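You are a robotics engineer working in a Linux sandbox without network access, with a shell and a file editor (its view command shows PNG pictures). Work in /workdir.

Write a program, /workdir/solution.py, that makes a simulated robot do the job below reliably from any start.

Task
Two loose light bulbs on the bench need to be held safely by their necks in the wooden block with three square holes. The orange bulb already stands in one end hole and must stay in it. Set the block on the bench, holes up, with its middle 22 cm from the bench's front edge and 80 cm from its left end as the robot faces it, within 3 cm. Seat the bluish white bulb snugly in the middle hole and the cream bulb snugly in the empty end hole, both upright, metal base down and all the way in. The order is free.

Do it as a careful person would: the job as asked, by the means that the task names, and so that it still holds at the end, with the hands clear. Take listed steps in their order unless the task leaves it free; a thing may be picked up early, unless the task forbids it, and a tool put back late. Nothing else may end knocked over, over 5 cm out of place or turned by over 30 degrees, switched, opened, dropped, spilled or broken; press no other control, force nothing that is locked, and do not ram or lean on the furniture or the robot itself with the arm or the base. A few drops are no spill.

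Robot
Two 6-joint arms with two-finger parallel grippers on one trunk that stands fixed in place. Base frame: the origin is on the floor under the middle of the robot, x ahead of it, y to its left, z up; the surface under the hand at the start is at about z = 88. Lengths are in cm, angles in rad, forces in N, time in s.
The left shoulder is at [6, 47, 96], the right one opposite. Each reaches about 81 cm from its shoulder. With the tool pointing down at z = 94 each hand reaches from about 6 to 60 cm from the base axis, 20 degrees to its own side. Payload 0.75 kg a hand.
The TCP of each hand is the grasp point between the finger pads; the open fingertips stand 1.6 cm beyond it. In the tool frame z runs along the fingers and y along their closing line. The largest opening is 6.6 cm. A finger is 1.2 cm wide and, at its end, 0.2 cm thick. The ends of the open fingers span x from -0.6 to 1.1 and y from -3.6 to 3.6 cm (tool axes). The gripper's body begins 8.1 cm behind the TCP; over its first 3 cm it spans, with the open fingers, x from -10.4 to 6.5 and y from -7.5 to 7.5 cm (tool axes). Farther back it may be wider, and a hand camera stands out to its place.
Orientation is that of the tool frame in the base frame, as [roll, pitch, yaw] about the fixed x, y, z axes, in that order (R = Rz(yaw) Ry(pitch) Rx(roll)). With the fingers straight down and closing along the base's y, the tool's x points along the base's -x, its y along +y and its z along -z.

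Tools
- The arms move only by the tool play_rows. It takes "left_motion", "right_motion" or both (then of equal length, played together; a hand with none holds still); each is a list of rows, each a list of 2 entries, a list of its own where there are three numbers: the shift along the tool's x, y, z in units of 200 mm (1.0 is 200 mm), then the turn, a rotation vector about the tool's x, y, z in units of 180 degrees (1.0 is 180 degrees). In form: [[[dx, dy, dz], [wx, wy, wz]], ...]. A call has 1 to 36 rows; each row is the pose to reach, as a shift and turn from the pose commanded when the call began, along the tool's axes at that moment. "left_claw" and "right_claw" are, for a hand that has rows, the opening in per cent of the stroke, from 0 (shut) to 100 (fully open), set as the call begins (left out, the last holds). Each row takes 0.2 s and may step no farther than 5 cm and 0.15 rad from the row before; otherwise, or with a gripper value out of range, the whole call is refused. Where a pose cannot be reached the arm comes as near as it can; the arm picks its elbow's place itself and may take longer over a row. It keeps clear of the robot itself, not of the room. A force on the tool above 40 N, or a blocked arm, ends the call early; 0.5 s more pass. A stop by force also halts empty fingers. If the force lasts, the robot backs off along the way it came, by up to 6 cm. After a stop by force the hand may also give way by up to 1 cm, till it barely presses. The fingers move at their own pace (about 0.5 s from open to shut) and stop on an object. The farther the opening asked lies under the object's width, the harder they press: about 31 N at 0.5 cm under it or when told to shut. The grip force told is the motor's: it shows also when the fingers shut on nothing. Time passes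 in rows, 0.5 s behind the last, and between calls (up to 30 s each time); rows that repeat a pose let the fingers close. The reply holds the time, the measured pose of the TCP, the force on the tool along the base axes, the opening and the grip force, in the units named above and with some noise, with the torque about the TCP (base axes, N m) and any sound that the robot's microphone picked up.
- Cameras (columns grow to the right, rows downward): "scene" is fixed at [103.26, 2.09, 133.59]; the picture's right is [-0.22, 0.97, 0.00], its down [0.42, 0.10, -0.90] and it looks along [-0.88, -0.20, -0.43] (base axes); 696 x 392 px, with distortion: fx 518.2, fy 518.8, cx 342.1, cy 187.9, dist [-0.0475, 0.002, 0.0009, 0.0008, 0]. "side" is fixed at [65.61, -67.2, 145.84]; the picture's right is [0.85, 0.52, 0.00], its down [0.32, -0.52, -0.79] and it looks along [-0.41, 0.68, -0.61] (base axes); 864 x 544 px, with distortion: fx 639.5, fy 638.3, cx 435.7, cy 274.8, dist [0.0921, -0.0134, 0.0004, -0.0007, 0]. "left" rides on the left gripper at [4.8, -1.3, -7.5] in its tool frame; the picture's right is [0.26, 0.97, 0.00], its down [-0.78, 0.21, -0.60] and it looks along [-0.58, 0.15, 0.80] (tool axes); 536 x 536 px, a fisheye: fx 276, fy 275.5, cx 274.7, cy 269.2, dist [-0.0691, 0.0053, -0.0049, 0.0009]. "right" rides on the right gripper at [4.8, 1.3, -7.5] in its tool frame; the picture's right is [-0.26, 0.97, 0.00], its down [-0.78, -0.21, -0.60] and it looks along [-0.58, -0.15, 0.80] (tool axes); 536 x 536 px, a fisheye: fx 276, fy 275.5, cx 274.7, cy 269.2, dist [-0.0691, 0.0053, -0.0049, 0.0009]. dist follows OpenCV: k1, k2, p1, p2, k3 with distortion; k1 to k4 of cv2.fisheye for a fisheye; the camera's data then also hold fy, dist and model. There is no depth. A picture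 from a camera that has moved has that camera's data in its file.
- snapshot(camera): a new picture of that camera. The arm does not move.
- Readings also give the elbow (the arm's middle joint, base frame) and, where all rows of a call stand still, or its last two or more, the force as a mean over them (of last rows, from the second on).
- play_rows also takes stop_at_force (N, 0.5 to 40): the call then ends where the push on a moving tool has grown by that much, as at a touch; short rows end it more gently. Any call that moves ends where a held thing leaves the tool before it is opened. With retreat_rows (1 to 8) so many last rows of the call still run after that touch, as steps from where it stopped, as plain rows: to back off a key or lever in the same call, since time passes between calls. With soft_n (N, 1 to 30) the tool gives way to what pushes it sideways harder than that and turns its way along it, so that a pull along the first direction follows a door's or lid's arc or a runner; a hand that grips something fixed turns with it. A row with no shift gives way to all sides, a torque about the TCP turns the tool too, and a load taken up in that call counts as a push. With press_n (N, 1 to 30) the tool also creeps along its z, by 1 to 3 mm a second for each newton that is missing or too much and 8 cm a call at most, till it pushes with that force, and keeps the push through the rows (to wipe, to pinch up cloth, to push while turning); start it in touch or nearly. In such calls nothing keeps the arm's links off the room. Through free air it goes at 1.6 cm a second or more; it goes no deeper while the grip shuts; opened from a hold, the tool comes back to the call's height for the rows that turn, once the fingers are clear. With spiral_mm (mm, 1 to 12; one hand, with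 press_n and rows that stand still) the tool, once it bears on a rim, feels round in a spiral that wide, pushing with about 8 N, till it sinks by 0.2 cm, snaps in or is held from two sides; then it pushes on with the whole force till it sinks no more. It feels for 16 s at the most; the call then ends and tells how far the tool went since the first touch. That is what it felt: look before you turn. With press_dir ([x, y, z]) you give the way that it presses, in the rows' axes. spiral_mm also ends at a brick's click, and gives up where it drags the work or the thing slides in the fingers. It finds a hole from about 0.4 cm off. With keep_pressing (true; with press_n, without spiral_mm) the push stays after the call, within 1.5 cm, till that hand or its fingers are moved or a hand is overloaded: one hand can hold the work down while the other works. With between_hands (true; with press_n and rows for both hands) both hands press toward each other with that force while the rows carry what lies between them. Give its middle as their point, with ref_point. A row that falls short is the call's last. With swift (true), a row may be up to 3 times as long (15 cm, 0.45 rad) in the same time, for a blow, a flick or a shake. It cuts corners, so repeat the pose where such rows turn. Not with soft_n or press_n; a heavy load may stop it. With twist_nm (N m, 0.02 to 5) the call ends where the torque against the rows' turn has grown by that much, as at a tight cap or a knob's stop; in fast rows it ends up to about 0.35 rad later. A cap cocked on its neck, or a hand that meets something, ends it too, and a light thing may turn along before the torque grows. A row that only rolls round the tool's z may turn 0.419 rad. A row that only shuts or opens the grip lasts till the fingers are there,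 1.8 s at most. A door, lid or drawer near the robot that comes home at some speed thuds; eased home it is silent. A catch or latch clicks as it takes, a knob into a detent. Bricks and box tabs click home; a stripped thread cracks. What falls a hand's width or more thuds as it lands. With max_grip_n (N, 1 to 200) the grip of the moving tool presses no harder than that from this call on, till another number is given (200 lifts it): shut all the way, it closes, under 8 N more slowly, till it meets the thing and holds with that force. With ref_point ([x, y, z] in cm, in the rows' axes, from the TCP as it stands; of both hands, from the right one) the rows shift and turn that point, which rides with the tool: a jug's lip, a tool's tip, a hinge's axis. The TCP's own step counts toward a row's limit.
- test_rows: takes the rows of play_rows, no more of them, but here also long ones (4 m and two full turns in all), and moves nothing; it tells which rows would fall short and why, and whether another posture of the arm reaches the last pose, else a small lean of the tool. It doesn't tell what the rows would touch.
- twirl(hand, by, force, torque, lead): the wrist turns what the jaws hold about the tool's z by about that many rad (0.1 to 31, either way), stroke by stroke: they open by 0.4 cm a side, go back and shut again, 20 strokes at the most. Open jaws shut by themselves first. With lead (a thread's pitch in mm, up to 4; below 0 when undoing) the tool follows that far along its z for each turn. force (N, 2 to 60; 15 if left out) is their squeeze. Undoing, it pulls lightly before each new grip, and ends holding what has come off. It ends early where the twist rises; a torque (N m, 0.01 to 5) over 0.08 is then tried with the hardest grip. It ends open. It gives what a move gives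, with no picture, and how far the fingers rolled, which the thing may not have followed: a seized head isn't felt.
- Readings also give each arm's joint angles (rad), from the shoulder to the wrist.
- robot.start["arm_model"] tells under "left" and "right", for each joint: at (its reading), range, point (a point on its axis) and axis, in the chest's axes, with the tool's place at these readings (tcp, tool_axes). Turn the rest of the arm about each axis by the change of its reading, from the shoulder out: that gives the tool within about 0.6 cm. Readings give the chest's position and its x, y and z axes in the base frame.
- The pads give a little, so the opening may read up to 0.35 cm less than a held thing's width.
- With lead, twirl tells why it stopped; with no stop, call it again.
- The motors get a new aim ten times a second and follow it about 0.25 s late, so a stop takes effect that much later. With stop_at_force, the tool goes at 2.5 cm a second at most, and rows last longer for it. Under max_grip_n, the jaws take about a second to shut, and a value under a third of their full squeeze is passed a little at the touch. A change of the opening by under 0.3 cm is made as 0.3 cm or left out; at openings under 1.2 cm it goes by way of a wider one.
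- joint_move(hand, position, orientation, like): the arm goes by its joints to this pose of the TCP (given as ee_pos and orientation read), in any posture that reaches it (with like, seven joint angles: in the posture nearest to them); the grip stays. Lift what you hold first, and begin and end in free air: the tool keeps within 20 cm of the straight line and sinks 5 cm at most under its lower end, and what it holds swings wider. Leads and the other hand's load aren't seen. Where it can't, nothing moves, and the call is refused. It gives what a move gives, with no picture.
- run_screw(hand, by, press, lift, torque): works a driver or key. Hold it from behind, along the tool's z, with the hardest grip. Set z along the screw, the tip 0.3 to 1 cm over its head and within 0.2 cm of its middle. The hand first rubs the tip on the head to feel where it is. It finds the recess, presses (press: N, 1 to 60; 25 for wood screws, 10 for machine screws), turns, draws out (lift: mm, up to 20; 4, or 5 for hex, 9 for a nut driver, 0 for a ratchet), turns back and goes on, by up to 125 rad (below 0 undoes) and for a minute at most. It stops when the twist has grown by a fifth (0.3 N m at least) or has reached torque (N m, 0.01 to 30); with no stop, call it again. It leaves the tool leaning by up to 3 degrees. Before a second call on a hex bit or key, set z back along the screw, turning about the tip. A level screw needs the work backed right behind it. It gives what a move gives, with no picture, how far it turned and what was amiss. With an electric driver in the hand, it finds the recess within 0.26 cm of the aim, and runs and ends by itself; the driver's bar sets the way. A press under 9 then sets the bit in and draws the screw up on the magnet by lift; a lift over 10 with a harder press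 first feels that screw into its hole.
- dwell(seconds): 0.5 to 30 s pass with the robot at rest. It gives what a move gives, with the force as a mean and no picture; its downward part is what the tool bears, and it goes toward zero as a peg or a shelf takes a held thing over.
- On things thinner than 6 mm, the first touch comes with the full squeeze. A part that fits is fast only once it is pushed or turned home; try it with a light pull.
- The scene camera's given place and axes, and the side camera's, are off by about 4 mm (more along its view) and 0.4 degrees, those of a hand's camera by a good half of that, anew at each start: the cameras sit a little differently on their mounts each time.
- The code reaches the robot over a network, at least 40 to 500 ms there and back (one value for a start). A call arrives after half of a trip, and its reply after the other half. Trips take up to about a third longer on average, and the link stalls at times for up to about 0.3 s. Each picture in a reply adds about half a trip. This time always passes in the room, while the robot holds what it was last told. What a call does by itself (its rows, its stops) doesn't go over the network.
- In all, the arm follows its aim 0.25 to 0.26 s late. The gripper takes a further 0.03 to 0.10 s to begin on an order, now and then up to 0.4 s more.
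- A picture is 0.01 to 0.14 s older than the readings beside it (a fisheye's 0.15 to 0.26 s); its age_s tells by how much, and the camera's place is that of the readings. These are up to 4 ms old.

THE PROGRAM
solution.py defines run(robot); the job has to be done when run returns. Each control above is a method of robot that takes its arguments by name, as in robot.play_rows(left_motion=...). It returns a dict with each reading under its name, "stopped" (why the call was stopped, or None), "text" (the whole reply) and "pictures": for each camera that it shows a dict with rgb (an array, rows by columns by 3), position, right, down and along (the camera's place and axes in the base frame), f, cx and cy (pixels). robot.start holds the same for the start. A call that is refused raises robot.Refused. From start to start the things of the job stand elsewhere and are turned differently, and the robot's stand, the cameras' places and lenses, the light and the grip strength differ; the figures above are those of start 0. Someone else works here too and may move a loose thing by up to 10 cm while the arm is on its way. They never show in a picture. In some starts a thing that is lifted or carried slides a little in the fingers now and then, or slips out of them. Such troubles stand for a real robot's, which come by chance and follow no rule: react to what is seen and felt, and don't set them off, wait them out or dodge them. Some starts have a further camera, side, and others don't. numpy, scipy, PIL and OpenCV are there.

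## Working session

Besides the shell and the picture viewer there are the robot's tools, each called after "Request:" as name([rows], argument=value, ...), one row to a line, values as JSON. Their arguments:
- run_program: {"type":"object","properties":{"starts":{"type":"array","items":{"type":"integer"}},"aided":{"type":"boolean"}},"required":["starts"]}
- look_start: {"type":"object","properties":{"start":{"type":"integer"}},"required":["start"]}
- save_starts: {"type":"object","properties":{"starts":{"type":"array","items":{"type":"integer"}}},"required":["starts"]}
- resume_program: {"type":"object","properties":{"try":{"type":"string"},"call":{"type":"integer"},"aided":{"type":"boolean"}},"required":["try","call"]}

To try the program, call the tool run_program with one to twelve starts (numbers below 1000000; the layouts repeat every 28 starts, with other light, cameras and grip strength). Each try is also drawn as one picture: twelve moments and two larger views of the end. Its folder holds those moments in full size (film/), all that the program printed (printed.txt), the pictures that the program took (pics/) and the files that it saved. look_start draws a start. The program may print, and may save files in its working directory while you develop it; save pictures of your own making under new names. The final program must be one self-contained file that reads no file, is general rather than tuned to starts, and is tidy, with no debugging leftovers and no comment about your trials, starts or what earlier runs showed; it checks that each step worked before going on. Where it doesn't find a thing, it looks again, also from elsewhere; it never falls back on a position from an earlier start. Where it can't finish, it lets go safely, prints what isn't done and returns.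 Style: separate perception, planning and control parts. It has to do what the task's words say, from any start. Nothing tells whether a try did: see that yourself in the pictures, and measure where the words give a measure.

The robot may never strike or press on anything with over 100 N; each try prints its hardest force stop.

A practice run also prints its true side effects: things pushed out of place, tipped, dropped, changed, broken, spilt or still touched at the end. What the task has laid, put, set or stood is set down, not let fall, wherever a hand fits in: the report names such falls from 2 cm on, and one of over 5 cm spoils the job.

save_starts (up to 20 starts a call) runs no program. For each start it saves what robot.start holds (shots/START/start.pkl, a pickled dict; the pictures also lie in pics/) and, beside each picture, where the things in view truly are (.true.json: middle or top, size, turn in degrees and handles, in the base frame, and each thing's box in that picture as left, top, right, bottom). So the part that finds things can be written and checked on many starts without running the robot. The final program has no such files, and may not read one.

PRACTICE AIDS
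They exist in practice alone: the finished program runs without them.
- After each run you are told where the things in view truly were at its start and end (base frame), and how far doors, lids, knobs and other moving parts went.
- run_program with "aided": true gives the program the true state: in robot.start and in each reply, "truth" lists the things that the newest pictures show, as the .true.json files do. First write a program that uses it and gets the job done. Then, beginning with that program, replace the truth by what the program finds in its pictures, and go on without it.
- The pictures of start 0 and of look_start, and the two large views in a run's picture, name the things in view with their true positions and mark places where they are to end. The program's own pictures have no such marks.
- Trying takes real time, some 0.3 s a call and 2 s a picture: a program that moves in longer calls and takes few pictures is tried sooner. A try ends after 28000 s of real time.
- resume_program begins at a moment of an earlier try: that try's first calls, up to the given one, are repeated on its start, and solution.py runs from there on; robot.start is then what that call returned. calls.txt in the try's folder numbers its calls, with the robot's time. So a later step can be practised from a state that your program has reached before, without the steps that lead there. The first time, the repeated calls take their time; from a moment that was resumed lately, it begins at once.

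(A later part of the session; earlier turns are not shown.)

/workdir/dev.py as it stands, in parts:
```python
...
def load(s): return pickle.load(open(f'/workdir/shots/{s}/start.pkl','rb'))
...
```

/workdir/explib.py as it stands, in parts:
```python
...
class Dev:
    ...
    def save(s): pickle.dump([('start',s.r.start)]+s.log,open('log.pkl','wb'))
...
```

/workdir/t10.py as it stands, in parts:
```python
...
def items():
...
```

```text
truly, parts that move: battery drawer slides from 0 (shut) to 360 (open) mm: 0 at the start, 0 to 0 on the way, 0 at the end; left hinge screw head turns from 0 (shut) to 360 (open) degrees: 0 at the start, 0 to 0 on the way, 0 at the end; left hinge screw slides from 0 (shut) to 16 (open) mm: 0 at the start, 0 to 0 on the way, 0 at the end; voltage test pen switch turns from -20 (shut) to 20 (open) degrees: -20 at the start, -20 to -20 on the way, -20 at the end; fuse tester switch turns from -20 (shut) to 20 (open) degrees: -20 at the start, -20 to -20 on the way, -20 at the end; hand tool drawer slides from 0 (shut) to 360 (open) mm: 0 at the start, 0 to 0 on the way, 0 at the end; guest room remote power key slides from 0 (shut) to 3 (open) mm: -0 at the start, -0 to -0 on the way, -0 at the end; guest room smoke alarm test key slides from 0 (shut) to 3 (open) mm: -0 at the start, -0 to -0 on the way, -0 at the end
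Done: the bulbs are seated and the block is at its place.

start 87: the program ran to its end; ended at 243 s after 141 calls; force stops 0; side effects: none; picture: runs/024_start87/film.png
truly, at the start (base frame, cm): bulb holding block middle [50.5, -16.3, 89.4], turned 90.0 degrees; repair bench top top [63.0, -5.0, 88.0], turned -90.0 degrees; daylight bulb middle [35.4, 26.3, 93.3], turned 119.0 degrees; middle bulb block hole top [50.5, -16.3, 88.5], turned 90.0 degrees; warm white bulb middle [31.9, -19.5, 93.3], turned 49.0 degrees; right bulb block hole top [50.5, -24.3, 88.5], turned 90.0 degrees; amber bulb middle [50.5, -8.3, 93.8], turned 90.0 degrees; cable lug middle [63.5, -16.4, 88.6], turned 99.0 degrees; battery drawer middle [41.9, -5.0, 75.7], slid to 0.0 (shut 0.0, open 36.0); sleeved wire splice middle [62.5, -37.0, 88.3], turned 85.0 degrees; cartridge fuse middle [62.5, 10.0, 89.0], turned 78.0 degrees; cable lug middle [68.0, -15.2, 88.6], turned 92.0 degrees; cartridge fuse middle [63.5, 0.0, 89.0], turned 98.0 degrees; sleeved wire splice middle [67.0, -38.0, 88.3], turned 94.0 degrees; cable lug middle [72.5, -14.0, 88.6], turned 85.0 degrees; voltage test pen middle [62.0, 26.3, 88.8], turned -90.0 degrees
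truly, at the end (base frame, cm): bulb holding block middle [47.1, 4.8, 89.4], turned 74.0 degrees; repair bench top top [63.0, -5.0, 88.0], turned -90.0 degrees; daylight bulb middle [47.1, 4.7, 93.8], turned 47.0 degrees; middle bulb block hole top [47.1, 4.8, 88.5], turned 74.0 degrees; warm white bulb middle [45.0, -2.9, 93.8], turned 103.0 degrees; right bulb block hole top [44.9, -2.9, 88.5], turned 74.0 degrees; penlight cell middle [40.0, 61.0, 88.6], turned 170.0 degrees; remote battery bay spring contact middle [41.6, 68.0, 90.8], slid to -0.0 (shut 0.0, open 0.8); guest room smoke alarm test key middle [58.5, 55.0, 91.1], slid to -0.0 (shut 0.0, open 0.3); guest room remote middle [44.0, 68.0, 89.2], turned -90.0 degrees; smoke alarm battery bay spring contact middle [63.2, 52.5, 92.1], slid to -0.0 (shut 0.0, open 0.6); amber bulb middle [49.2, 12.5, 93.8], turned 74.0 degrees; sleeved wire splice middle [62.5, -37.0, 88.3], turned 85.0 degrees; voltage test pen switch middle [62.0, 31.2, 89.9], turned to -20.0 degrees (shut -20.0, open 20.0); guest room remote power key middle [50.8, 68.0, 89.9], slid to -0.0 (shut 0.0, open 0.3); left hinge screw head middle [29.0, -75.5, 93.5], turned to 0.0 degrees (shut 0.0, open 360.0)
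truly, parts that move: battery drawer slides from 0 (shut) to 360 (open) mm: 0 at the start, 0 to 0 on the way, 0 at the end; left hinge screw head turns from 0 (shut) to 360 (open) degrees: 0 at the start, 0 to 0 on the way, 0 at the end; left hinge screw slides from 0 (shut) to 16 (open) mm: 0 at the start, 0 to 0 on the way, 0 at the end; terminal drawer slides from 0 (shut) to 360 (open) mm: 0 at the start, 0 to 0 on the way, 0 at the end; voltage test pen switch turns from -20 (shut) to 20 (open) degrees: -20 at the start, -20 to -20 on the way, -20 at the end; hand tool drawer slides from 0 (shut) to 360 (open) mm: 0 at the start, 0 to 0 on the way, 0 at the end; guest room smoke alarm test key slides from 0 (shut) to 3 (open) mm: -0 at the start, -0 to -0 on the way, -0 at the end; remote battery bay spring contact slides from 0 (shut) to 8 (open) mm: -0 at the start, -0 to -0 on the way, -0 at the end
Done: the bulbs are seated and the block is at its place.

start 88: the program ran to its end; ended at 263 s after 142 calls; force stops 0; side effects: none; picture: runs/024_start88/film.png
truly, at the start (base frame, cm): bulb holding block middle [43.4, -7.4, 89.4], turned 90.0 degrees; repair bench top top [63.0, 5.0, 88.0], turned -90.0 degrees; daylight bulb middle [38.2, 14.0, 93.3], turned 172.0 degrees; middle bulb block hole top [43.4, -7.4, 88.5], turned 90.0 degrees; warm white bulb middle [33.8, -13.4, 93.3], turned 51.0 degrees; right bulb block hole top [43.4, -15.4, 88.5], turned 90.0 degrees; amber bulb middle [43.4, 0.6, 93.8], turned 90.0 degrees; cable lug middle [55.4, -6.4, 88.6], turned 99.0 degrees; cartridge fuse middle [55.4, 10.0, 89.0], turned 98.0 degrees; cartridge fuse middle [54.4, 20.0, 89.0], turned 78.0 degrees; battery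 drawer middle [41.9, 5.0, 75.7], slid to 0.0 (shut 0.0, open 36.0); cable lug middle [59.9, -5.2, 88.6], turned 92.0 degrees; sleeved wire splice middle [62.5, -27.0, 88.3], turned 85.0 degrees; fuse tester switch middle [62.9, 9.5, 91.5], turned to -20.0 degrees (shut -20.0, open 20.0); cable lug middle [64.4, -4.0, 88.6], turned 85.0 degrees; fuse tester middle [65.4, 14.0, 90.0], turned -90.0 degrees
truly, at the end (base frame, cm): bulb holding block middle [47.1, 15.4, 89.4], turned 75.0 degrees; repair bench top top [63.0, 5.0, 88.0], turned -90.0 degrees; daylight bulb middle [47.2, 15.4, 93.8], turned -140.0 degrees; middle bulb block hole top [47.1, 15.4, 88.5], turned 75.0 degrees; warm white bulb middle [45.1, 7.8, 93.8], turned -12.0 degrees; right bulb block hole top [45.0, 7.7, 88.5], turned 75.0 degrees; voltage test pen switch middle [53.9, 41.2, 89.9], turned to -20.0 degrees (shut -20.0, open 20.0); amber bulb middle [49.2, 23.1, 93.8], turned 75.0 degrees; left hinge screw head middle [29.0, -65.5, 93.5], turned to 0.0 degrees (shut 0.0, open 360.0); left hinge screw middle [29.0, -65.5, 92.2], slid to 0.0 (shut 0.0, open 1.6); voltage test pen middle [53.9, 36.3, 88.8], turned -90.0 degrees; dead battery tub middle [54.7, -56.5, 91.8], turned 90.0 degrees; middle hinge screw head middle [29.0, -71.0, 93.5], turned to 0.0 degrees (shut 0.0, open 360.0); middle hinge screw middle [29.0, -71.0, 92.2], slid to 0.0 (shut 0.0, open 1.6); penlight cell middle [40.0, 71.0, 88.6], turned 170.0 degrees; terminal drawer middle [41.9, -51.0, 75.7], slid to 0.0 (shut 0.0, open 36.0)
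truly, parts that move: battery drawer slides from 0 (shut) to 360 (open) mm: 0 at the start, 0 to 0 on the way, 0 at the end; fuse tester switch turns from -20 (shut) to 20 (open) degrees: -20 at the start, -20 to -20 on the way, -20 at the end; left hinge screw head turns from 0 (shut) to 360 (open) degrees: 0 at the start, 0 to 0 on the way, 0 at the end; left hinge screw slides from 0 (shut) to 16 (open) mm: 0 at the start, 0 to 0 on the way, 0 at the end; middle hinge screw head turns from 0 (shut) to 360 (open) degrees: 0 at the start, 0 to 0 on the way, 0 at the end; middle hinge screw slides from 0 (shut) to 16 (open) mm: 0 at the start, 0 to 0 on the way, 0 at the end; voltage test pen switch turns from -20 (shut) to 20 (open) degrees: -20 at the start, -20 to -20 on the way, -20 at the end; terminal drawer slides from 0 (shut) to 360 (open) mm: 0 at the start, 0 to 0 on the way, 0 at the end
Done: the bulbs are seated and the block is at its place.

start 89: the program ran to its end; ended at 223 s after 131 calls; force stops 0; side effects: none; picture: runs/024_start89/film.png
truly, at the start (base frame, cm): bulb holding block middle [48.8, -20.8, 89.4], turned 90.0 degrees; repair bench top top [63.0, -15.0, 88.0], turned -90.0 degrees; daylight bulb middle [42.4, 10.8, 93.3], turned -9.0 degrees; middle bulb block hole top [48.8, -20.8, 88.5], turned 90.0 degrees; warm white bulb middle [34.6, -27.5, 93.3], turned -18.0 degrees; right bulb block hole top [48.8, -28.8, 88.5], turned 90.0 degrees; amber bulb middle [48.8, -12.8, 93.8], turned 90.0 degrees; cable lug middle [60.0, -23.5, 88.6], turned 99.0 degrees; cable lug middle [64.5, -22.3, 88.6], turned 92.0 degrees; battery drawer middle [41.9, -15.0, 75.7], slid to 0.0 (shut 0.0, open 36.0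); cartridge fuse middle [60.0, -7.1, 89.0], turned 98.0 degrees; cartridge fuse middle [59.0, 2.9, 89.0], turned 78.0 degrees; sleeved wire splice middle [62.5, -47.0, 88.3], turned 85.0 degrees; cable lug middle [69.0, -21.1, 88.6], turned 85.0 degrees; voltage test pen middle [58.5, 19.2, 88.8], turned -90.0 degrees; fuse tester switch middle [67.5, -7.6, 91.5], turned to -20.0 degrees (shut -20.0, open 20.0)
truly, at the end (base frame, cm): bulb holding block middle [47.3, -6.0, 89.4], turned 90.0 degrees; repair bench top top [63.0, -15.0, 88.0], turned -90.0 degrees; daylight bulb middle [47.3, -5.9, 93.8], turned 33.0 degrees; middle bulb block hole top [47.3, -6.0, 88.5], turned 90.0 degrees; warm white bulb middle [47.3, -14.0, 93.8], turned 31.0 degrees; right bulb block hole top [47.3, -14.0, 88.5], turned 90.0 degrees; penlight cell middle [40.0, 51.0, 88.6], turned 170.0 degrees; remote battery bay spring contact middle [41.6, 58.0, 90.8], slid to -0.0 (shut 0.0, open 0.8); guest room remote middle [44.0, 58.0, 89.2], turned -90.0 degrees; guest room remote power key middle [50.8, 58.0, 89.9], slid to -0.0 (shut 0.0, open 0.3); guest room smoke alarm test key middle [58.5, 45.0, 91.1], slid to -0.0 (shut 0.0, open 0.3); remote tester switch middle [47.2, 67.5, 91.9], turned to -20.0 degrees (shut -20.0, open 20.0); sponge middle [36.0, 69.5, 89.6]; smoke alarm battery bay spring contact middle [63.2, 42.5, 92.1], slid to -0.0 (shut 0.0, open 0.6); guest room smoke alarm middle [62.0, 45.0, 89.9], turned -90.0 degrees; sleeved wire splice middle [62.5, -47.0, 88.3], turned 85.0 degrees
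truly, parts that move: battery drawer slides from 0 (shut) to 360 (open) mm: 0 at the start, 0 to 0 on the way, 0 at the end; fuse tester switch turns from -20 (shut) to 20 (open) degrees: -20 at the start, -20 to -20 on the way, -20 at the end; voltage test pen switch turns from -20 (shut) to 20 (open) degrees: -20 at the start, -20 to -20 on the way, -20 at the end; guest room hair dryer reset key slides from 0 (shut) to 3 (open) mm: -0 at the start, -0 to -0 on the way, -0 at the end; guest room smoke alarm test key slides from 0 (shut) to 3 (open) mm: -0 at the start, -0 to -0 on the way, -0 at the end; remote battery bay spring contact slides from 0 (shut) to 8 (open) mm: -0 at the start, -0 to -0 on the way, -0 at the end; guest room remote power key slides from 0 (shut) to 3 (open) mm: -0 at the start, -0 to -0 on the way, -0 at the end; hand tool drawer slides from 0 (shut) to 360 (open) mm: 0 at the start, 0 to 0 on the way, 0 at the end
Done: the bulbs are seated and the block is at its place.

start 90: the program ran to its end; ended at 365 s after 212 calls; force stops 0; side effects: none; picture: runs/024_start90/film.png
truly, at the start (base frame, cm): bulb holding block middle [56.4, -25.5, 89.4], turned 90.0 degrees; repair bench top top [68.0, -15.0, 88.0], turned -90.0 degrees; daylight bulb middle [52.6, 16.3, 93.3], turned -157.0 degrees; middle bulb block hole top [56.4, -25.5, 88.5], turned 90.0 degrees; warm white bulb middle [44.5, -27.5, 93.3], turned 55.0 degrees; right bulb block hole top [56.4, -33.5, 88.5], turned 90.0 degrees; amber bulb middle [56.4, -17.5, 93.8], turned 90.0 degrees; battery drawer middle [46.9, -15.0, 75.7], slid to 0.0 (shut 0.0, open 36.0); cartridge fuse middle [68.4, 0.0, 89.0], turned 78.0 degrees
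truly, at the end (base frame, cm): bulb holding block middle [52.2, -4.9, 89.4], turned 91.0 degrees; repair bench top top [68.0, -15.0, 88.0], turned -90.0 degrees; daylight bulb middle [52.3, -4.7, 93.8], turned -92.0 degrees; middle bulb block hole top [52.2, -4.9, 88.5], turned 91.0 degrees; warm white bulb middle [52.6, -12.8, 93.8], turned 60.0 degrees; right bulb block hole top [52.3, -12.9, 88.5], turned 91.0 degrees; penlight cell middle [45.0, 51.0, 88.6], turned 170.0 degrees; remote battery bay spring contact middle [46.6, 58.0, 90.8], slid to -0.0 (shut 0.0, open 0.8); guest room remote middle [49.0, 58.0, 89.2], turned -90.0 degrees; guest room remote power key middle [55.8, 58.0, 89.9], slid to -0.0 (shut 0.0, open 0.3); sponge middle [41.0, 69.5, 89.6]; guest room smoke alarm test key middle [63.5, 45.0, 91.1], slid to -0.0 (shut 0.0, open 0.3); remote tester switch middle [52.2, 67.5, 91.9], turned to -20.0 degrees (shut -20.0, open 20.0); smoke alarm battery bay spring contact middle [68.2, 42.5, 92.1], slid to -0.0 (shut 0.0, open 0.6); guest room smoke alarm middle [67.0, 45.0, 89.9], turned -90.0 degrees; remote tester middle [55.0, 69.0, 89.7], turned -90.0 degrees
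truly, parts that move: battery drawer slides from 0 (shut) to 360 (open) mm: 0 at the start, 0 to 0 on the way, 0 at the end; voltage test pen switch turns from -20 (shut) to 20 (open) degrees: -20 at the start, -20 to -20 on the way, -20 at the end; guest room smoke alarm test key slides from 0 (shut) to 3 (open) mm: -0 at the start, -0 to -0 on the way, -0 at the end; guest room hair dryer reset key slides from 0 (shut) to 3 (open) mm: -0 at the start, -0 to -0 on the way, -0 at the end; smoke alarm battery bay spring contact slides from 0 (shut) to 6 (open) mm: -0 at the start, -0 to -0 on the way, -0 at the end; hand tool drawer slides from 0 (shut) to 360 (open) mm: 0 at the start, 0 to 0 on the way, 0 at the end; remote battery bay spring contact slides from 0 (shut) to 8 (open) mm: -0 at the start, -0 to -0 on the way, -0 at the end; guest room remote power key slides from 0 (shut) to 3 (open) mm: -0 at the start, -0 to -0 on the way, -0 at the end
Planning anew: a move was stopped (stopped in row 7 (left hand): the held thing left the tool; the commanded pose is now the measured one).
Planning anew: the bulb has slid in the fingers.
Done: the bulbs are seated and the block is at its place.

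start 91: the program ran to its end; ended at 221 s after 142 calls; force stops 0; side effects: none; picture: runs/024_start91/film.png
truly, at the start (base frame, cm): bulb holding block middle [60.2, -22.6, 89.4], turned 90.0 degrees; repair bench top top [68.0, -5.0, 88.0], turned -90.0 degrees; daylight bulb middle [41.5, 7.7, 93.3], turned -79.0 degrees; middle bulb block hole top [60.2, -22.6, 88.5], turned 90.0 degrees; warm white bulb middle [44.4, -29.7, 93.3], turned -140.0 degrees; right bulb block hole top [60.2, -30.6, 88.5], turned 90.0 degrees; battery drawer middle [46.9, -5.0, 75.7], slid to 0.0 (shut 0.0, open 36.0); amber bulb middle [60.2, -14.6, 93.8], turned 90.0 degrees; cartridge fuse middle [67.6, 10.0, 89.0], turned 78.0 degrees; cartridge fuse middle [68.6, 0.0, 89.0], turned 98.0 degrees
truly, at the end (base frame, cm): bulb holding block middle [52.4, 4.8, 89.4], turned 89.0 degrees; repair bench top top [68.0, -5.0, 88.0], turned -90.0 degrees; daylight bulb middle [52.4, 4.8, 93.8], turned -95.0 degrees; middle bulb block hole top [52.4, 4.8, 88.5], turned 89.0 degrees; warm white bulb middle [52.2, -3.2, 93.8], turned -134.0 degrees; right bulb block hole top [52.3, -3.2, 88.5], turned 89.0 degrees; penlight cell middle [45.0, 61.0, 88.6], turned 170.0 degrees; remote battery bay spring contact middle [46.6, 68.0, 90.8], slid to -0.0 (shut 0.0, open 0.8); left hinge screw head middle [34.0, -75.5, 93.5], turned to 0.0 degrees (shut 0.0, open 360.0); guest room remote middle [49.0, 68.0, 89.2], turned -90.0 degrees; left hinge screw middle [34.0, -75.5, 92.2], slid to 0.0 (shut 0.0, open 1.6); amber bulb middle [52.6, 12.8, 93.8], turned 89.0 degrees; guest room smoke alarm test key middle [63.5, 55.0, 91.1], slid to -0.0 (shut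 0.0, open 0.3); guest room remote power key middle [55.8, 68.0, 89.9], slid to -0.0 (shut 0.0, open 0.3); dead battery tub middle [59.7, -66.5, 91.8], turned 90.0 degrees; sleeved wire splice middle [67.5, -37.0, 88.3], turned 85.0 degrees
truly, parts that move: battery drawer slides from 0 (shut) to 360 (open) mm: 0 at the start, 0 to 0 on the way, 0 at the end; left hinge screw head turns from 0 (shut) to 360 (open) degrees: 0 at the start, 0 to 0 on the way, 0 at the end; left hinge screw slides from 0 (shut) to 16 (open) mm: 0 at the start, 0 to 0 on the way, 0 at the end; terminal drawer slides from 0 (shut) to 360 (open) mm: 0 at the start, 0 to 0 on the way, 0 at the end; voltage test pen switch turns from -20 (shut) to 20 (open) degrees: -20 at the start, -20 to -20 on the way, -20 at the end; hand tool drawer slides from 0 (shut) to 360 (open) mm: 0 at the start, 0 to 0 on the way, 0 at the end; guest room smoke alarm test key slides from 0 (shut) to 3 (open) mm: -0 at the start, -0 to -0 on the way, -0 at the end; remote tester switch turns from -20 (shut) to 20 (open) degrees: -20 at the start, -20 to -20 on the way, -20 at the end
Done: the bulbs are seated and the block is at its place.
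```

View /workdir/runs/024_start90/film.png

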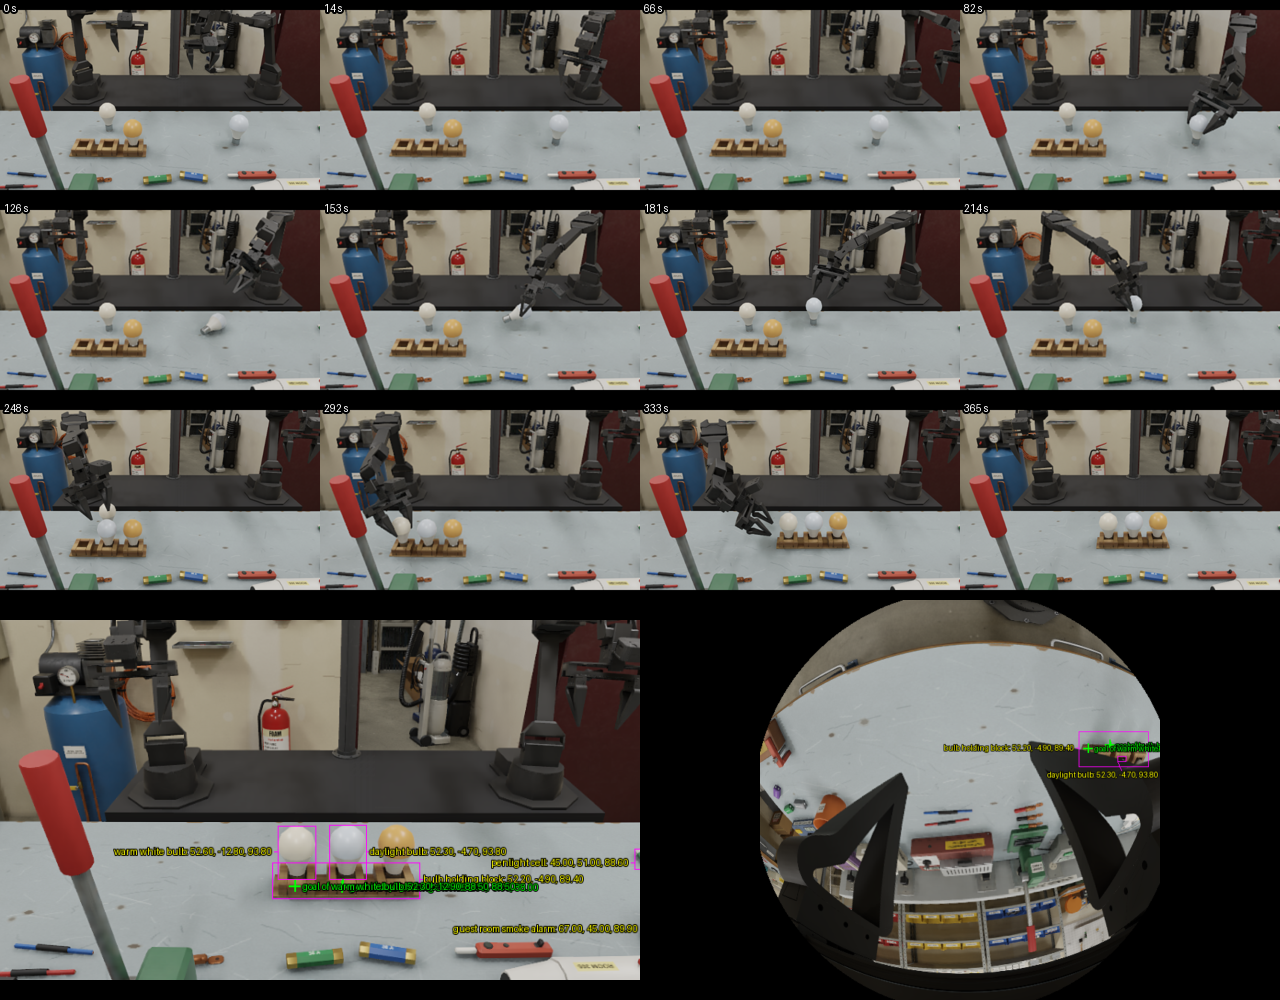

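```bash
cd /workdir && cp solution.py solution_final_v5.py && ls runs/024_start90 runs/024_start90/film && ls runs/024_start90/pics | tail -8 && cat runs/024_start90/calls.txt | cut -c1-110 | sed -n 40,130p
```

```text
runs/024_start90:
calls.txt
film
film.png
pics
printed.txt
solution.py

runs/024_start90/film:
00_0s.png
01_14s.png
02_66s.png
03_82s.png
04_126s.png
05_153s.png
06_181s.png
07_214s.png
08_248s.png
09_292s.png
10_333s.png
11_365s.png
231_right.json
231_right.png
237_left.json
237_left.png
240_scene.json
240_scene.png
241_side.json
241_side.png
40 91.4 s play_rows
41 93.7 s play_rows
42 96.7 s play_rows
43 96.7 s snapshot
44 102.4 s snapshot
45 103.9 s snapshot
46 126.5 s play_rows
47 130.7 s play_rows
48 131.7 s play_rows
49 131.8 s snapshot
50 133.8 s play_rows
51 134.8 s play_rows
52 134.8 s snapshot
53 136.9 s play_rows
54 137.9 s play_rows
55 138.0 s snapshot
56 139.6 s play_rows
57 141.0 s play_rows
58 142.0 s play_rows
59 144.4 s play_rows
60 144.5 s snapshot
61 146.0 s play_rows
62 147.2 s play_rows
63 147.3 s snapshot
64 152.6 s play_rows
65 153.6 s play_rows
66 153.7 s snapshot
67 156.9 s play_rows
68 159.9 s play_rows
69 160.9 s play_rows
70 161.0 s snapshot
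71 165.7 s play_rows
72 166.7 s play_rows
73 166.8 s snapshot
74 168.3 s play_rows
75 169.3 s play_rows
76 170.3 s play_rows
77 170.4 s snapshot
78 171.6 s play_rows
79 172.9 s play_rows
80 172.9 s snapshot
81 174.2 s play_rows
82 174.2 s snapshot
83 176.5 s play_rows
84 179.5 s play_rows
85 179.6 s snapshot
86 180.7 s snapshot
87 187.4 s play_rows
88 190.9 s play_rows
89 194.9 s play_rows
90 195.9 s play_rows
91 196.0 s snapshot
92 198.4 s play_rows
93 199.3 s play_rows
94 199.4 s snapshot
95 202.6 s play_rows
96 203.6 s play_rows
97 203.7 s snapshot
98 206.3 s play_rows
99 207.2 s play_rows
100 208.7 s play_rows
101 209.7 s play_rows
102 212.1 s play_rows
103 212.1 s snapshot
104 213.8 s play_rows
105 215.0 s play_rows
106 215.0 s snapshot
107 218.9 s play_rows
108 219.9 s play_rows
109 220.0 s snapshot
110 220.4 s snapshot
111 221.4 s snapshot
112 225.5 s play_rows
113 226.5 s play_rows
114 226.6 s snapshot
115 229.8 s play_rows
116 230.8 s play_rows
117 230.8 s snapshot
118 232.1 s play_rows
119 233.1 s play_rows
120 234.1 s play_rows
121 234.2 s snapshot
122 235.5 s play_rows
123 236.5 s play_rows
124 237.7 s play_rows
125 238.7 s play_rows
126 238.8 s snapshot
127 240.3 s play_rows
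128 241.3 s play_rows
129 242.3 s play_rows
130 242.4 s snapshot
```

```bash
cd /workdir && python3 - <<'E'
import glob,json,numpy as np,cv2
from PIL import Image,ImageDraw
ends={80:(57,-5.3),81:(47.1,-5.7),82:(52.2,4.4),83:(47,5.6),84:(47.4,-5),85:(47.5,5.1),86:(52.1,-.5),87:(47.1,4.8),88:(47.1,15.4),89:(47.3,-6),90:(52.2,-4.9),91:(52.4,4.8)}
sheet=Image.new('RGB',(4*400,3*260))
for i,(s,(x,y)) in enumerate(ends.items()):
    f=sorted(glob.glob(f'runs/024_start{s}/pics/*_scene.png'))[-1]
    js=sorted(glob.glob(f'runs/024_start{s}/pics/*_scene.json'))[-1]
    j=json.load(open(js)); c=j.get('camera',j)
    d=np.array([x,y,93])-np.array(c['position'])
    u=c['cx']+c['f']*d@np.array(c['right'])/(d@np.array(c['along'])); v=c['cy']+c['f']*d@np.array(c['down'])/(d@np.array(c['along']))
    h=c['f']*20/(d@np.array(c['along']))
    im=Image.open(f).convert('RGB').crop((int(u-h),int(v-h*.65),int(u+h),int(v+h*.65))).resize((400,260),Image.LANCZOS)
    ImageDraw.Draw(im).text((4,4),f'start {s}',fill=(255,255,0))
    sheet.paste(im,(i%4*400,i//4*260))
sheet.save('tmp/ends024.png')
E
```

```text
(no output)
```

View /workdir/tmp/ends024.png

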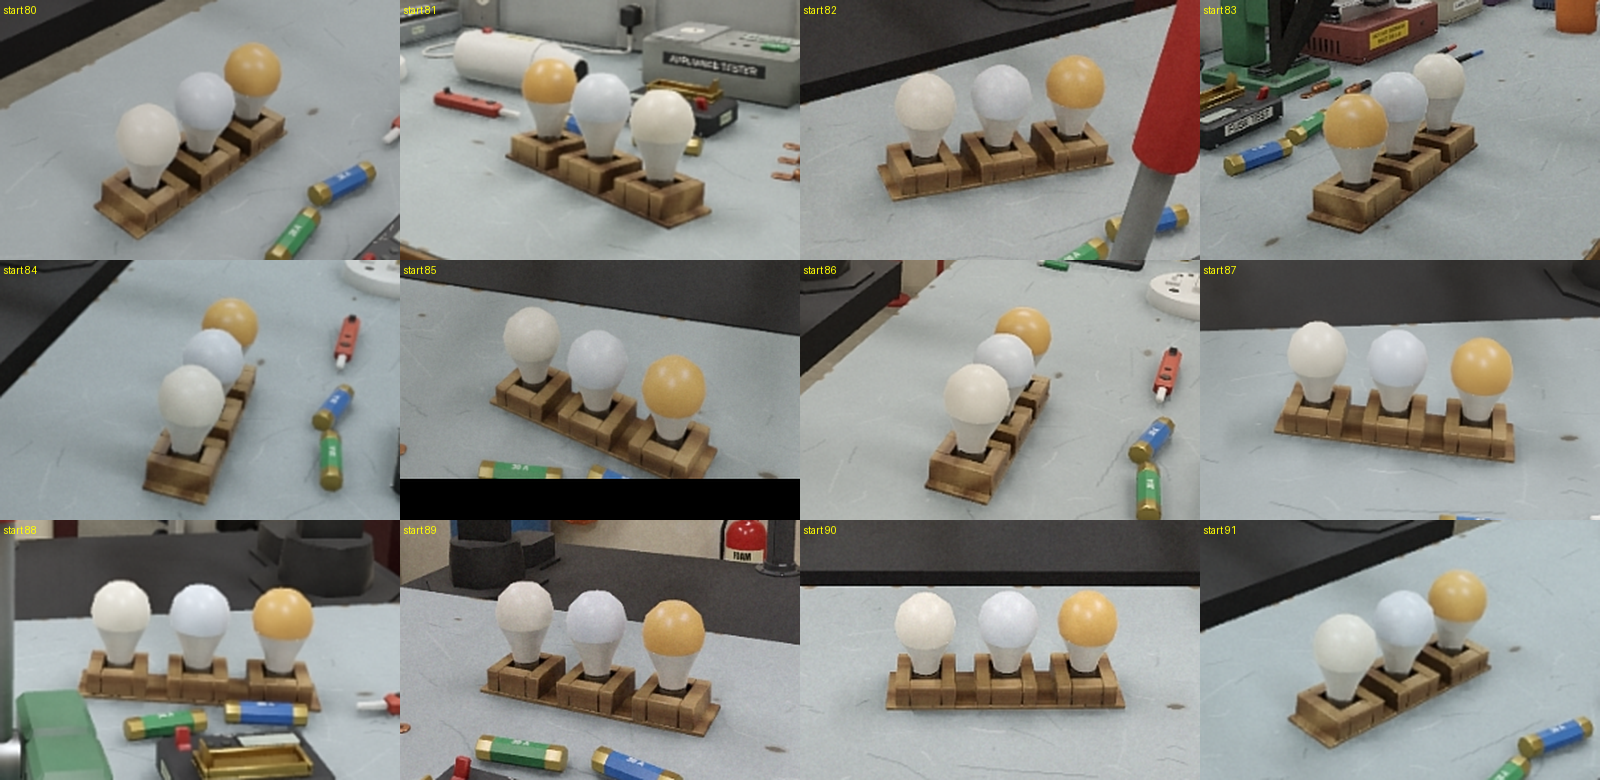

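View /workdir/runs/024_start84/film.png

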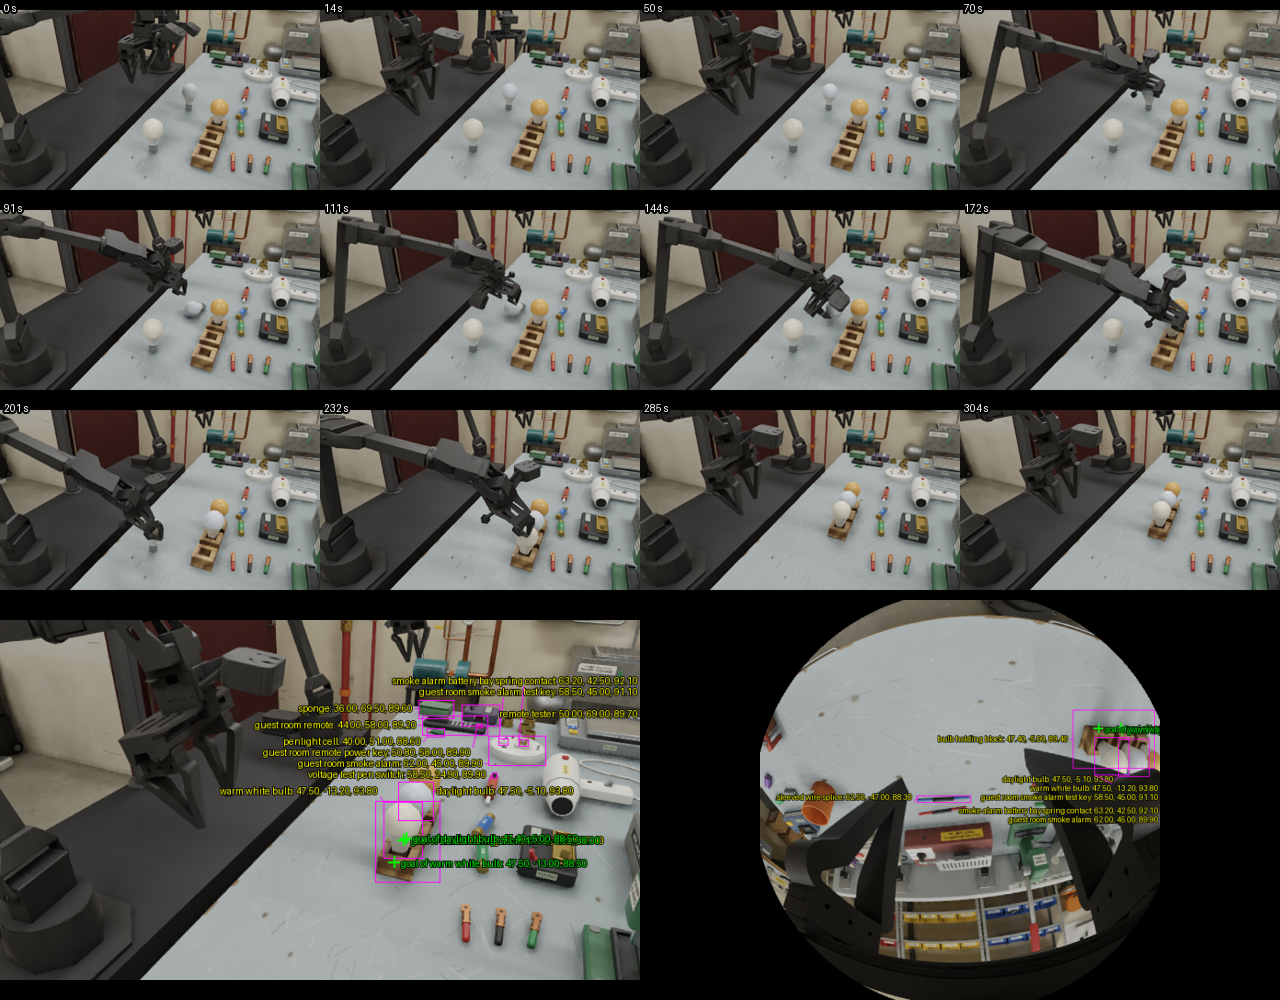

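Request:
run_program(starts=[92,93,94,95,96,97,98,99,100,101,102,103], aided=false)

```text
start 92: the program ran to its end; ended at 395 s after 183 calls; force stops 0; side effects: none; picture: runs/025_start92/film.png
truly, at the start (base frame, cm): bulb holding block middle [50.6, -15.0, 89.4], turned 90.0 degrees; repair bench top top [68.0, -15.0, 88.0], turned -90.0 degrees; daylight bulb middle [41.7, -1.4, 93.3], turned -7.0 degrees; middle bulb block hole top [50.6, -15.0, 88.5], turned 90.0 degrees; warm white bulb middle [48.8, -33.3, 93.3], turned -109.0 degrees; right bulb block hole top [50.6, -23.0, 88.5], turned 90.0 degrees; penlight cell middle [45.0, 51.0, 88.6], turned 170.0 degrees; remote battery bay spring contact middle [46.6, 58.0, 90.8], slid to -0.0 (shut 0.0, open 0.8); amber bulb middle [50.6, -7.0, 93.8], turned 90.0 degrees; guest room remote middle [49.0, 58.0, 89.2], turned -90.0 degrees; sponge middle [41.0, 69.5, 89.6]; guest room remote power key middle [55.8, 58.0, 89.9], slid to -0.0 (shut 0.0, open 0.3); remote tester switch middle [52.2, 67.5, 91.9], turned to -20.0 degrees (shut -20.0, open 20.0); guest room smoke alarm test key middle [63.5, 45.0, 91.1], slid to -0.0 (shut 0.0, open 0.3); remote tester middle [55.0, 69.0, 89.7], turned -90.0 degrees; hand tool drawer middle [46.9, 41.0, 75.7], slid to 0.0 (shut 0.0, open 36.0)
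truly, at the end (base frame, cm): bulb holding block middle [52.2, -4.7, 89.4], turned 91.0 degrees; daylight bulb middle [52.2, -4.6, 93.8], turned -78.0 degrees; middle bulb block hole top [52.2, -4.7, 88.5], turned 91.0 degrees; warm white bulb middle [52.6, -12.8, 93.8], turned -49.0 degrees; right bulb block hole top [52.3, -12.7, 88.5], turned 91.0 degrees; penlight cell middle [45.0, 51.0, 88.6], turned 170.0 degrees; guest room remote middle [49.0, 58.0, 89.2], turned -90.0 degrees; guest room remote power key middle [55.8, 58.0, 89.9], slid to -0.0 (shut 0.0, open 0.3); sponge middle [41.0, 69.5, 89.6]; guest room smoke alarm test key middle [63.5, 45.0, 91.1], slid to -0.0 (shut 0.0, open 0.3); remote tester switch middle [52.2, 67.5, 91.9], turned to -20.0 degrees (shut -20.0, open 20.0); smoke alarm battery bay spring contact middle [68.2, 42.5, 92.1], slid to -0.0 (shut 0.0, open 0.6); guest room smoke alarm middle [67.0, 45.0, 89.9], turned -90.0 degrees; cable lug middle [62.7, -26.4, 88.6], turned 99.0 degrees; voltage test pen switch middle [61.2, 21.2, 89.9], turned to -20.0 degrees (shut -20.0, open 20.0); remote tester middle [55.0, 69.0, 89.7], turned -90.0 degrees
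truly, parts that move: remote battery bay spring contact slides from 0 (shut) to 8 (open) mm: -0 at the start, -0 to -0 on the way, -0 at the end; guest room remote power key slides from 0 (shut) to 3 (open) mm: -0 at the start, -0 to -0 on the way, -0 at the end; remote tester switch turns from -20 (shut) to 20 (open) degrees: -20 at the start, -20 to -20 on the way, -20 at the end; guest room smoke alarm test key slides from 0 (shut) to 3 (open) mm: -0 at the start, -0 to -0 on the way, -0 at the end; hand tool drawer slides from 0 (shut) to 360 (open) mm: 0 at the start, 0 to 0 on the way, 0 at the end; smoke alarm battery bay spring contact slides from 0 (shut) to 6 (open) mm: -0 at the start, -0 to -0 on the way, -0 at the end; battery drawer slides from 0 (shut) to 360 (open) mm: 0 at the start, 0 to 0 on the way, 0 at the end; fuse tester switch turns from -20 (shut) to 20 (open) degrees: -20 at the start, -20 to -20 on the way, -20 at the end
Planning anew: not seen where expected: bluish.
Done: the bulbs are seated and the block is at its place.

start 93: the program ran to its end; ended at 244 s after 136 calls; force stops 0; side effects: none; picture: runs/025_start93/film.png
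truly, at the start (base frame, cm): bulb holding block middle [41.8, -14.9, 89.4], turned 90.0 degrees; daylight bulb middle [31.6, 5.9, 93.3], turned -10.0 degrees; middle bulb block hole top [41.8, -14.9, 88.5], turned 90.0 degrees; warm white bulb middle [27.6, -27.1, 93.3], turned -154.0 degrees; right bulb block hole top [41.8, -22.9, 88.5], turned 90.0 degrees; amber bulb middle [41.8, -6.9, 93.8], turned 90.0 degrees; cartridge fuse middle [53.3, 0.0, 89.0], turned 78.0 degrees; cartridge fuse middle [54.3, -10.0, 89.0], turned 98.0 degrees; voltage test pen middle [52.8, 16.3, 88.8], turned -90.0 degrees; voltage test pen switch middle [52.8, 21.2, 89.9], turned to -20.0 degrees (shut -20.0, open 20.0); battery drawer middle [41.9, -15.0, 75.7], slid to 0.0 (shut 0.0, open 36.0); fuse tester switch middle [61.8, -10.5, 91.5], turned to -20.0 degrees (shut -20.0, open 20.0); cable lug middle [54.3, -26.4, 88.6], turned 99.0 degrees; fuse tester middle [64.3, -6.0, 90.0], turned -90.0 degrees; fuse tester clips spring contact middle [66.3, -9.9, 92.3], slid to -0.0 (shut 0.0, open 0.7); cable lug middle [58.8, -25.2, 88.6], turned 92.0 degrees
truly, at the end (base frame, cm): bulb holding block middle [47.5, -4.8, 89.4], turned 91.0 degrees; daylight bulb middle [47.5, -4.8, 93.8], turned -34.0 degrees; middle bulb block hole top [47.5, -4.8, 88.5], turned 91.0 degrees; warm white bulb middle [47.6, -12.7, 93.8], turned -154.0 degrees; right bulb block hole top [47.6, -12.8, 88.5], turned 91.0 degrees; penlight cell middle [40.0, 51.0, 88.6], turned 170.0 degrees; guest room remote middle [44.0, 58.0, 89.2], turned -90.0 degrees; guest room smoke alarm test key middle [58.5, 45.0, 91.1], slid to -0.0 (shut 0.0, open 0.3); cable lug middle [54.3, -26.4, 88.6],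 turned 99.0 degrees; smoke alarm battery bay spring contact middle [63.2, 42.5, 92.1], slid to -0.0 (shut 0.0, open 0.6); voltage test pen switch middle [52.8, 21.2, 89.9], turned to -20.0 degrees (shut -20.0, open 20.0); guest room smoke alarm middle [62.0, 45.0, 89.9], turned -90.0 degrees; sleeved wire splice middle [62.5, -47.0, 88.3], turned 85.0 degrees; cable lug middle [58.8, -25.2, 88.6], turned 92.0 degrees; voltage test pen middle [52.8, 16.3, 88.8], turned -90.0 degrees; sleeved wire splice middle [67.0, -48.0, 88.3], turned 94.0 degrees
truly, parts that move: voltage test pen switch turns from -20 (shut) to 20 (open) degrees: -20 at the start, -20 to -20 on the way, -20 at the end; battery drawer slides from 0 (shut) to 360 (open) mm: 0 at the start, 0 to 0 on the way, 0 at the end; fuse tester switch turns from -20 (shut) to 20 (open) degrees: -20 at the start, -20 to -20 on the way, -20 at the end; fuse tester clips spring contact slides from 0 (shut) to 7 (open) mm: -0 at the start, -0 to -0 on the way, -0 at the end; hand tool drawer slides from 0 (shut) to 360 (open) mm: 0 at the start, 0 to 0 on the way, 0 at the end; guest room smoke alarm test key slides from 0 (shut) to 3 (open) mm: -0 at the start, -0 to -0 on the way, -0 at the end; remote tester switch turns from -20 (shut) to 20 (open) degrees: -20 at the start, -20 to -20 on the way, -20 at the end; remote battery bay spring contact slides from 0 (shut) to 8 (open) mm: -0 at the start, -0 to -0 on the way, -0 at the end
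Done: the bulbs are seated and the block is at its place.

start 94: the program ran to its end; ended at 247 s after 138 calls; force stops 0; side effects: none; picture: runs/025_start94/film.png
truly, at the start (base frame, cm): bulb holding block middle [54.3, -17.6, 89.4], turned 90.0 degrees; repair bench top top [68.0, -10.0, 88.0], turned -90.0 degrees; daylight bulb middle [44.5, 14.3, 93.3], turned 8.0 degrees; middle bulb block hole top [54.3, -17.6, 88.5], turned 90.0 degrees; warm white bulb middle [40.9, -26.5, 93.3], turned 51.0 degrees; right bulb block hole top [54.3, -25.6, 88.5], turned 90.0 degrees; amber bulb middle [54.3, -9.6, 93.8], turned 90.0 degrees; battery drawer middle [46.9, -10.0, 75.7], slid to 0.0 (shut 0.0, open 36.0); cartridge fuse middle [67.2, 5.0, 89.0], turned 78.0 degrees; cable lug middle [68.2, -21.4, 88.6], turned 99.0 degrees
truly, at the end (base frame, cm): bulb holding block middle [52.2, -0.7, 89.4], turned 76.0 degrees; repair bench top top [68.0, -10.0, 88.0], turned -90.0 degrees; daylight bulb middle [52.3, -0.7, 93.8], turned -34.0 degrees; middle bulb block hole top [52.2, -0.7, 88.5], turned 76.0 degrees; warm white bulb middle [50.3, -8.5, 93.8], turned 78.0 degrees; right bulb block hole top [50.2, -8.5, 88.5], turned 76.0 degrees; penlight cell middle [45.0, 56.0, 88.6], turned 170.0 degrees; remote battery bay spring contact middle [46.6, 63.0, 90.8], slid to -0.0 (shut 0.0, open 0.8); guest room remote middle [49.0, 63.0, 89.2], turned -90.0 degrees; guest room remote power key middle [55.8, 63.0, 89.9], slid to -0.0 (shut 0.0, open 0.3); sponge middle [41.0, 74.5, 89.6]; remote tester switch middle [52.2, 72.5, 91.9], turned to -20.0 degrees (shut -20.0, open 20.0); guest room smoke alarm middle [67.0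, 50.0, 89.9], turned -90.0 degrees; sleeved wire splice middle [67.5, -42.0, 88.3], turned 85.0 degrees; left hinge screw head middle [34.0, -80.5, 93.5], turned to 0.0 degrees (shut 0.0, open 360.0); left hinge screw middle [34.0, -80.5, 92.2], slid to 0.0 (shut 0.0, open 1.6)
truly, parts that move: battery drawer slides from 0 (shut) to 360 (open) mm: 0 at the start, 0 to 0 on the way, 0 at the end; left hinge screw head turns from 0 (shut) to 360 (open) degrees: 0 at the start, 0 to 0 on the way, 0 at the end; left hinge screw slides from 0 (shut) to 16 (open) mm: 0 at the start, 0 to 0 on the way, 0 at the end; voltage test pen switch turns from -20 (shut) to 20 (open) degrees: -20 at the start, -20 to -20 on the way, -20 at the end; hand tool drawer slides from 0 (shut) to 360 (open) mm: 0 at the start, 0 to 0 on the way, 0 at the end; guest room smoke alarm test key slides from 0 (shut) to 3 (open) mm: -0 at the start, -0 to -0 on the way, -0 at the end; remote battery bay spring contact slides from 0 (shut) to 8 (open) mm: -0 at the start, -0 to -0 on the way, -0 at the end; guest room remote power key slides from 0 (shut) to 3 (open) mm: -0 at the start, -0 to -0 on the way, -0 at the end
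Planning anew: elsewhere than planned for: cream.
Done: the bulbs are seated and the block is at its place.

start 95: the program ran to its end; ended at 244 s after 135 calls; force stops 0; side effects: none; picture: runs/025_start95/film.png
truly, at the start (base frame, cm): bulb holding block middle [59.8, -11.3, 89.4], turned 90.0 degrees; repair bench top top [73.0, -10.0, 88.0], turned -90.0 degrees; daylight bulb middle [42.2, 17.4, 93.3], turned 108.0 degrees; middle bulb block hole top [59.8, -11.3, 88.5], turned 90.0 degrees; warm white bulb middle [49.5, -17.1, 93.3], turned -174.0 degrees; right bulb block hole top [59.8, -19.3, 88.5], turned 90.0 degrees; left hinge screw head middle [39.0, -80.5, 93.5], turned to 0.0 degrees (shut 0.0, open 360.0); nine volt battery middle [55.0, -91.0, 88.8], turned 130.0 degrees; amber bulb middle [59.8, -3.3, 93.8], turned 90.0 degrees; nine volt battery middle [62.0, -84.0, 88.8], turned 75.0 degrees; dead battery tub middle [64.7, -71.5, 91.8], turned 90.0 degrees; terminal drawer middle [51.9, -66.0, 75.7], slid to 0.0 (shut 0.0, open 36.0); nine volt battery middle [63.0, -92.0, 88.8], turned 100.0 degrees; cartridge fuse middle [66.2, 5.0, 89.0], turned 78.0 degrees; voltage test pen middle [65.7, 21.3, 88.8], turned -90.0 degrees; battery drawer middle [51.9, -10.0, 75.7], slid to 0.0 (shut 0.0, open 36.0)
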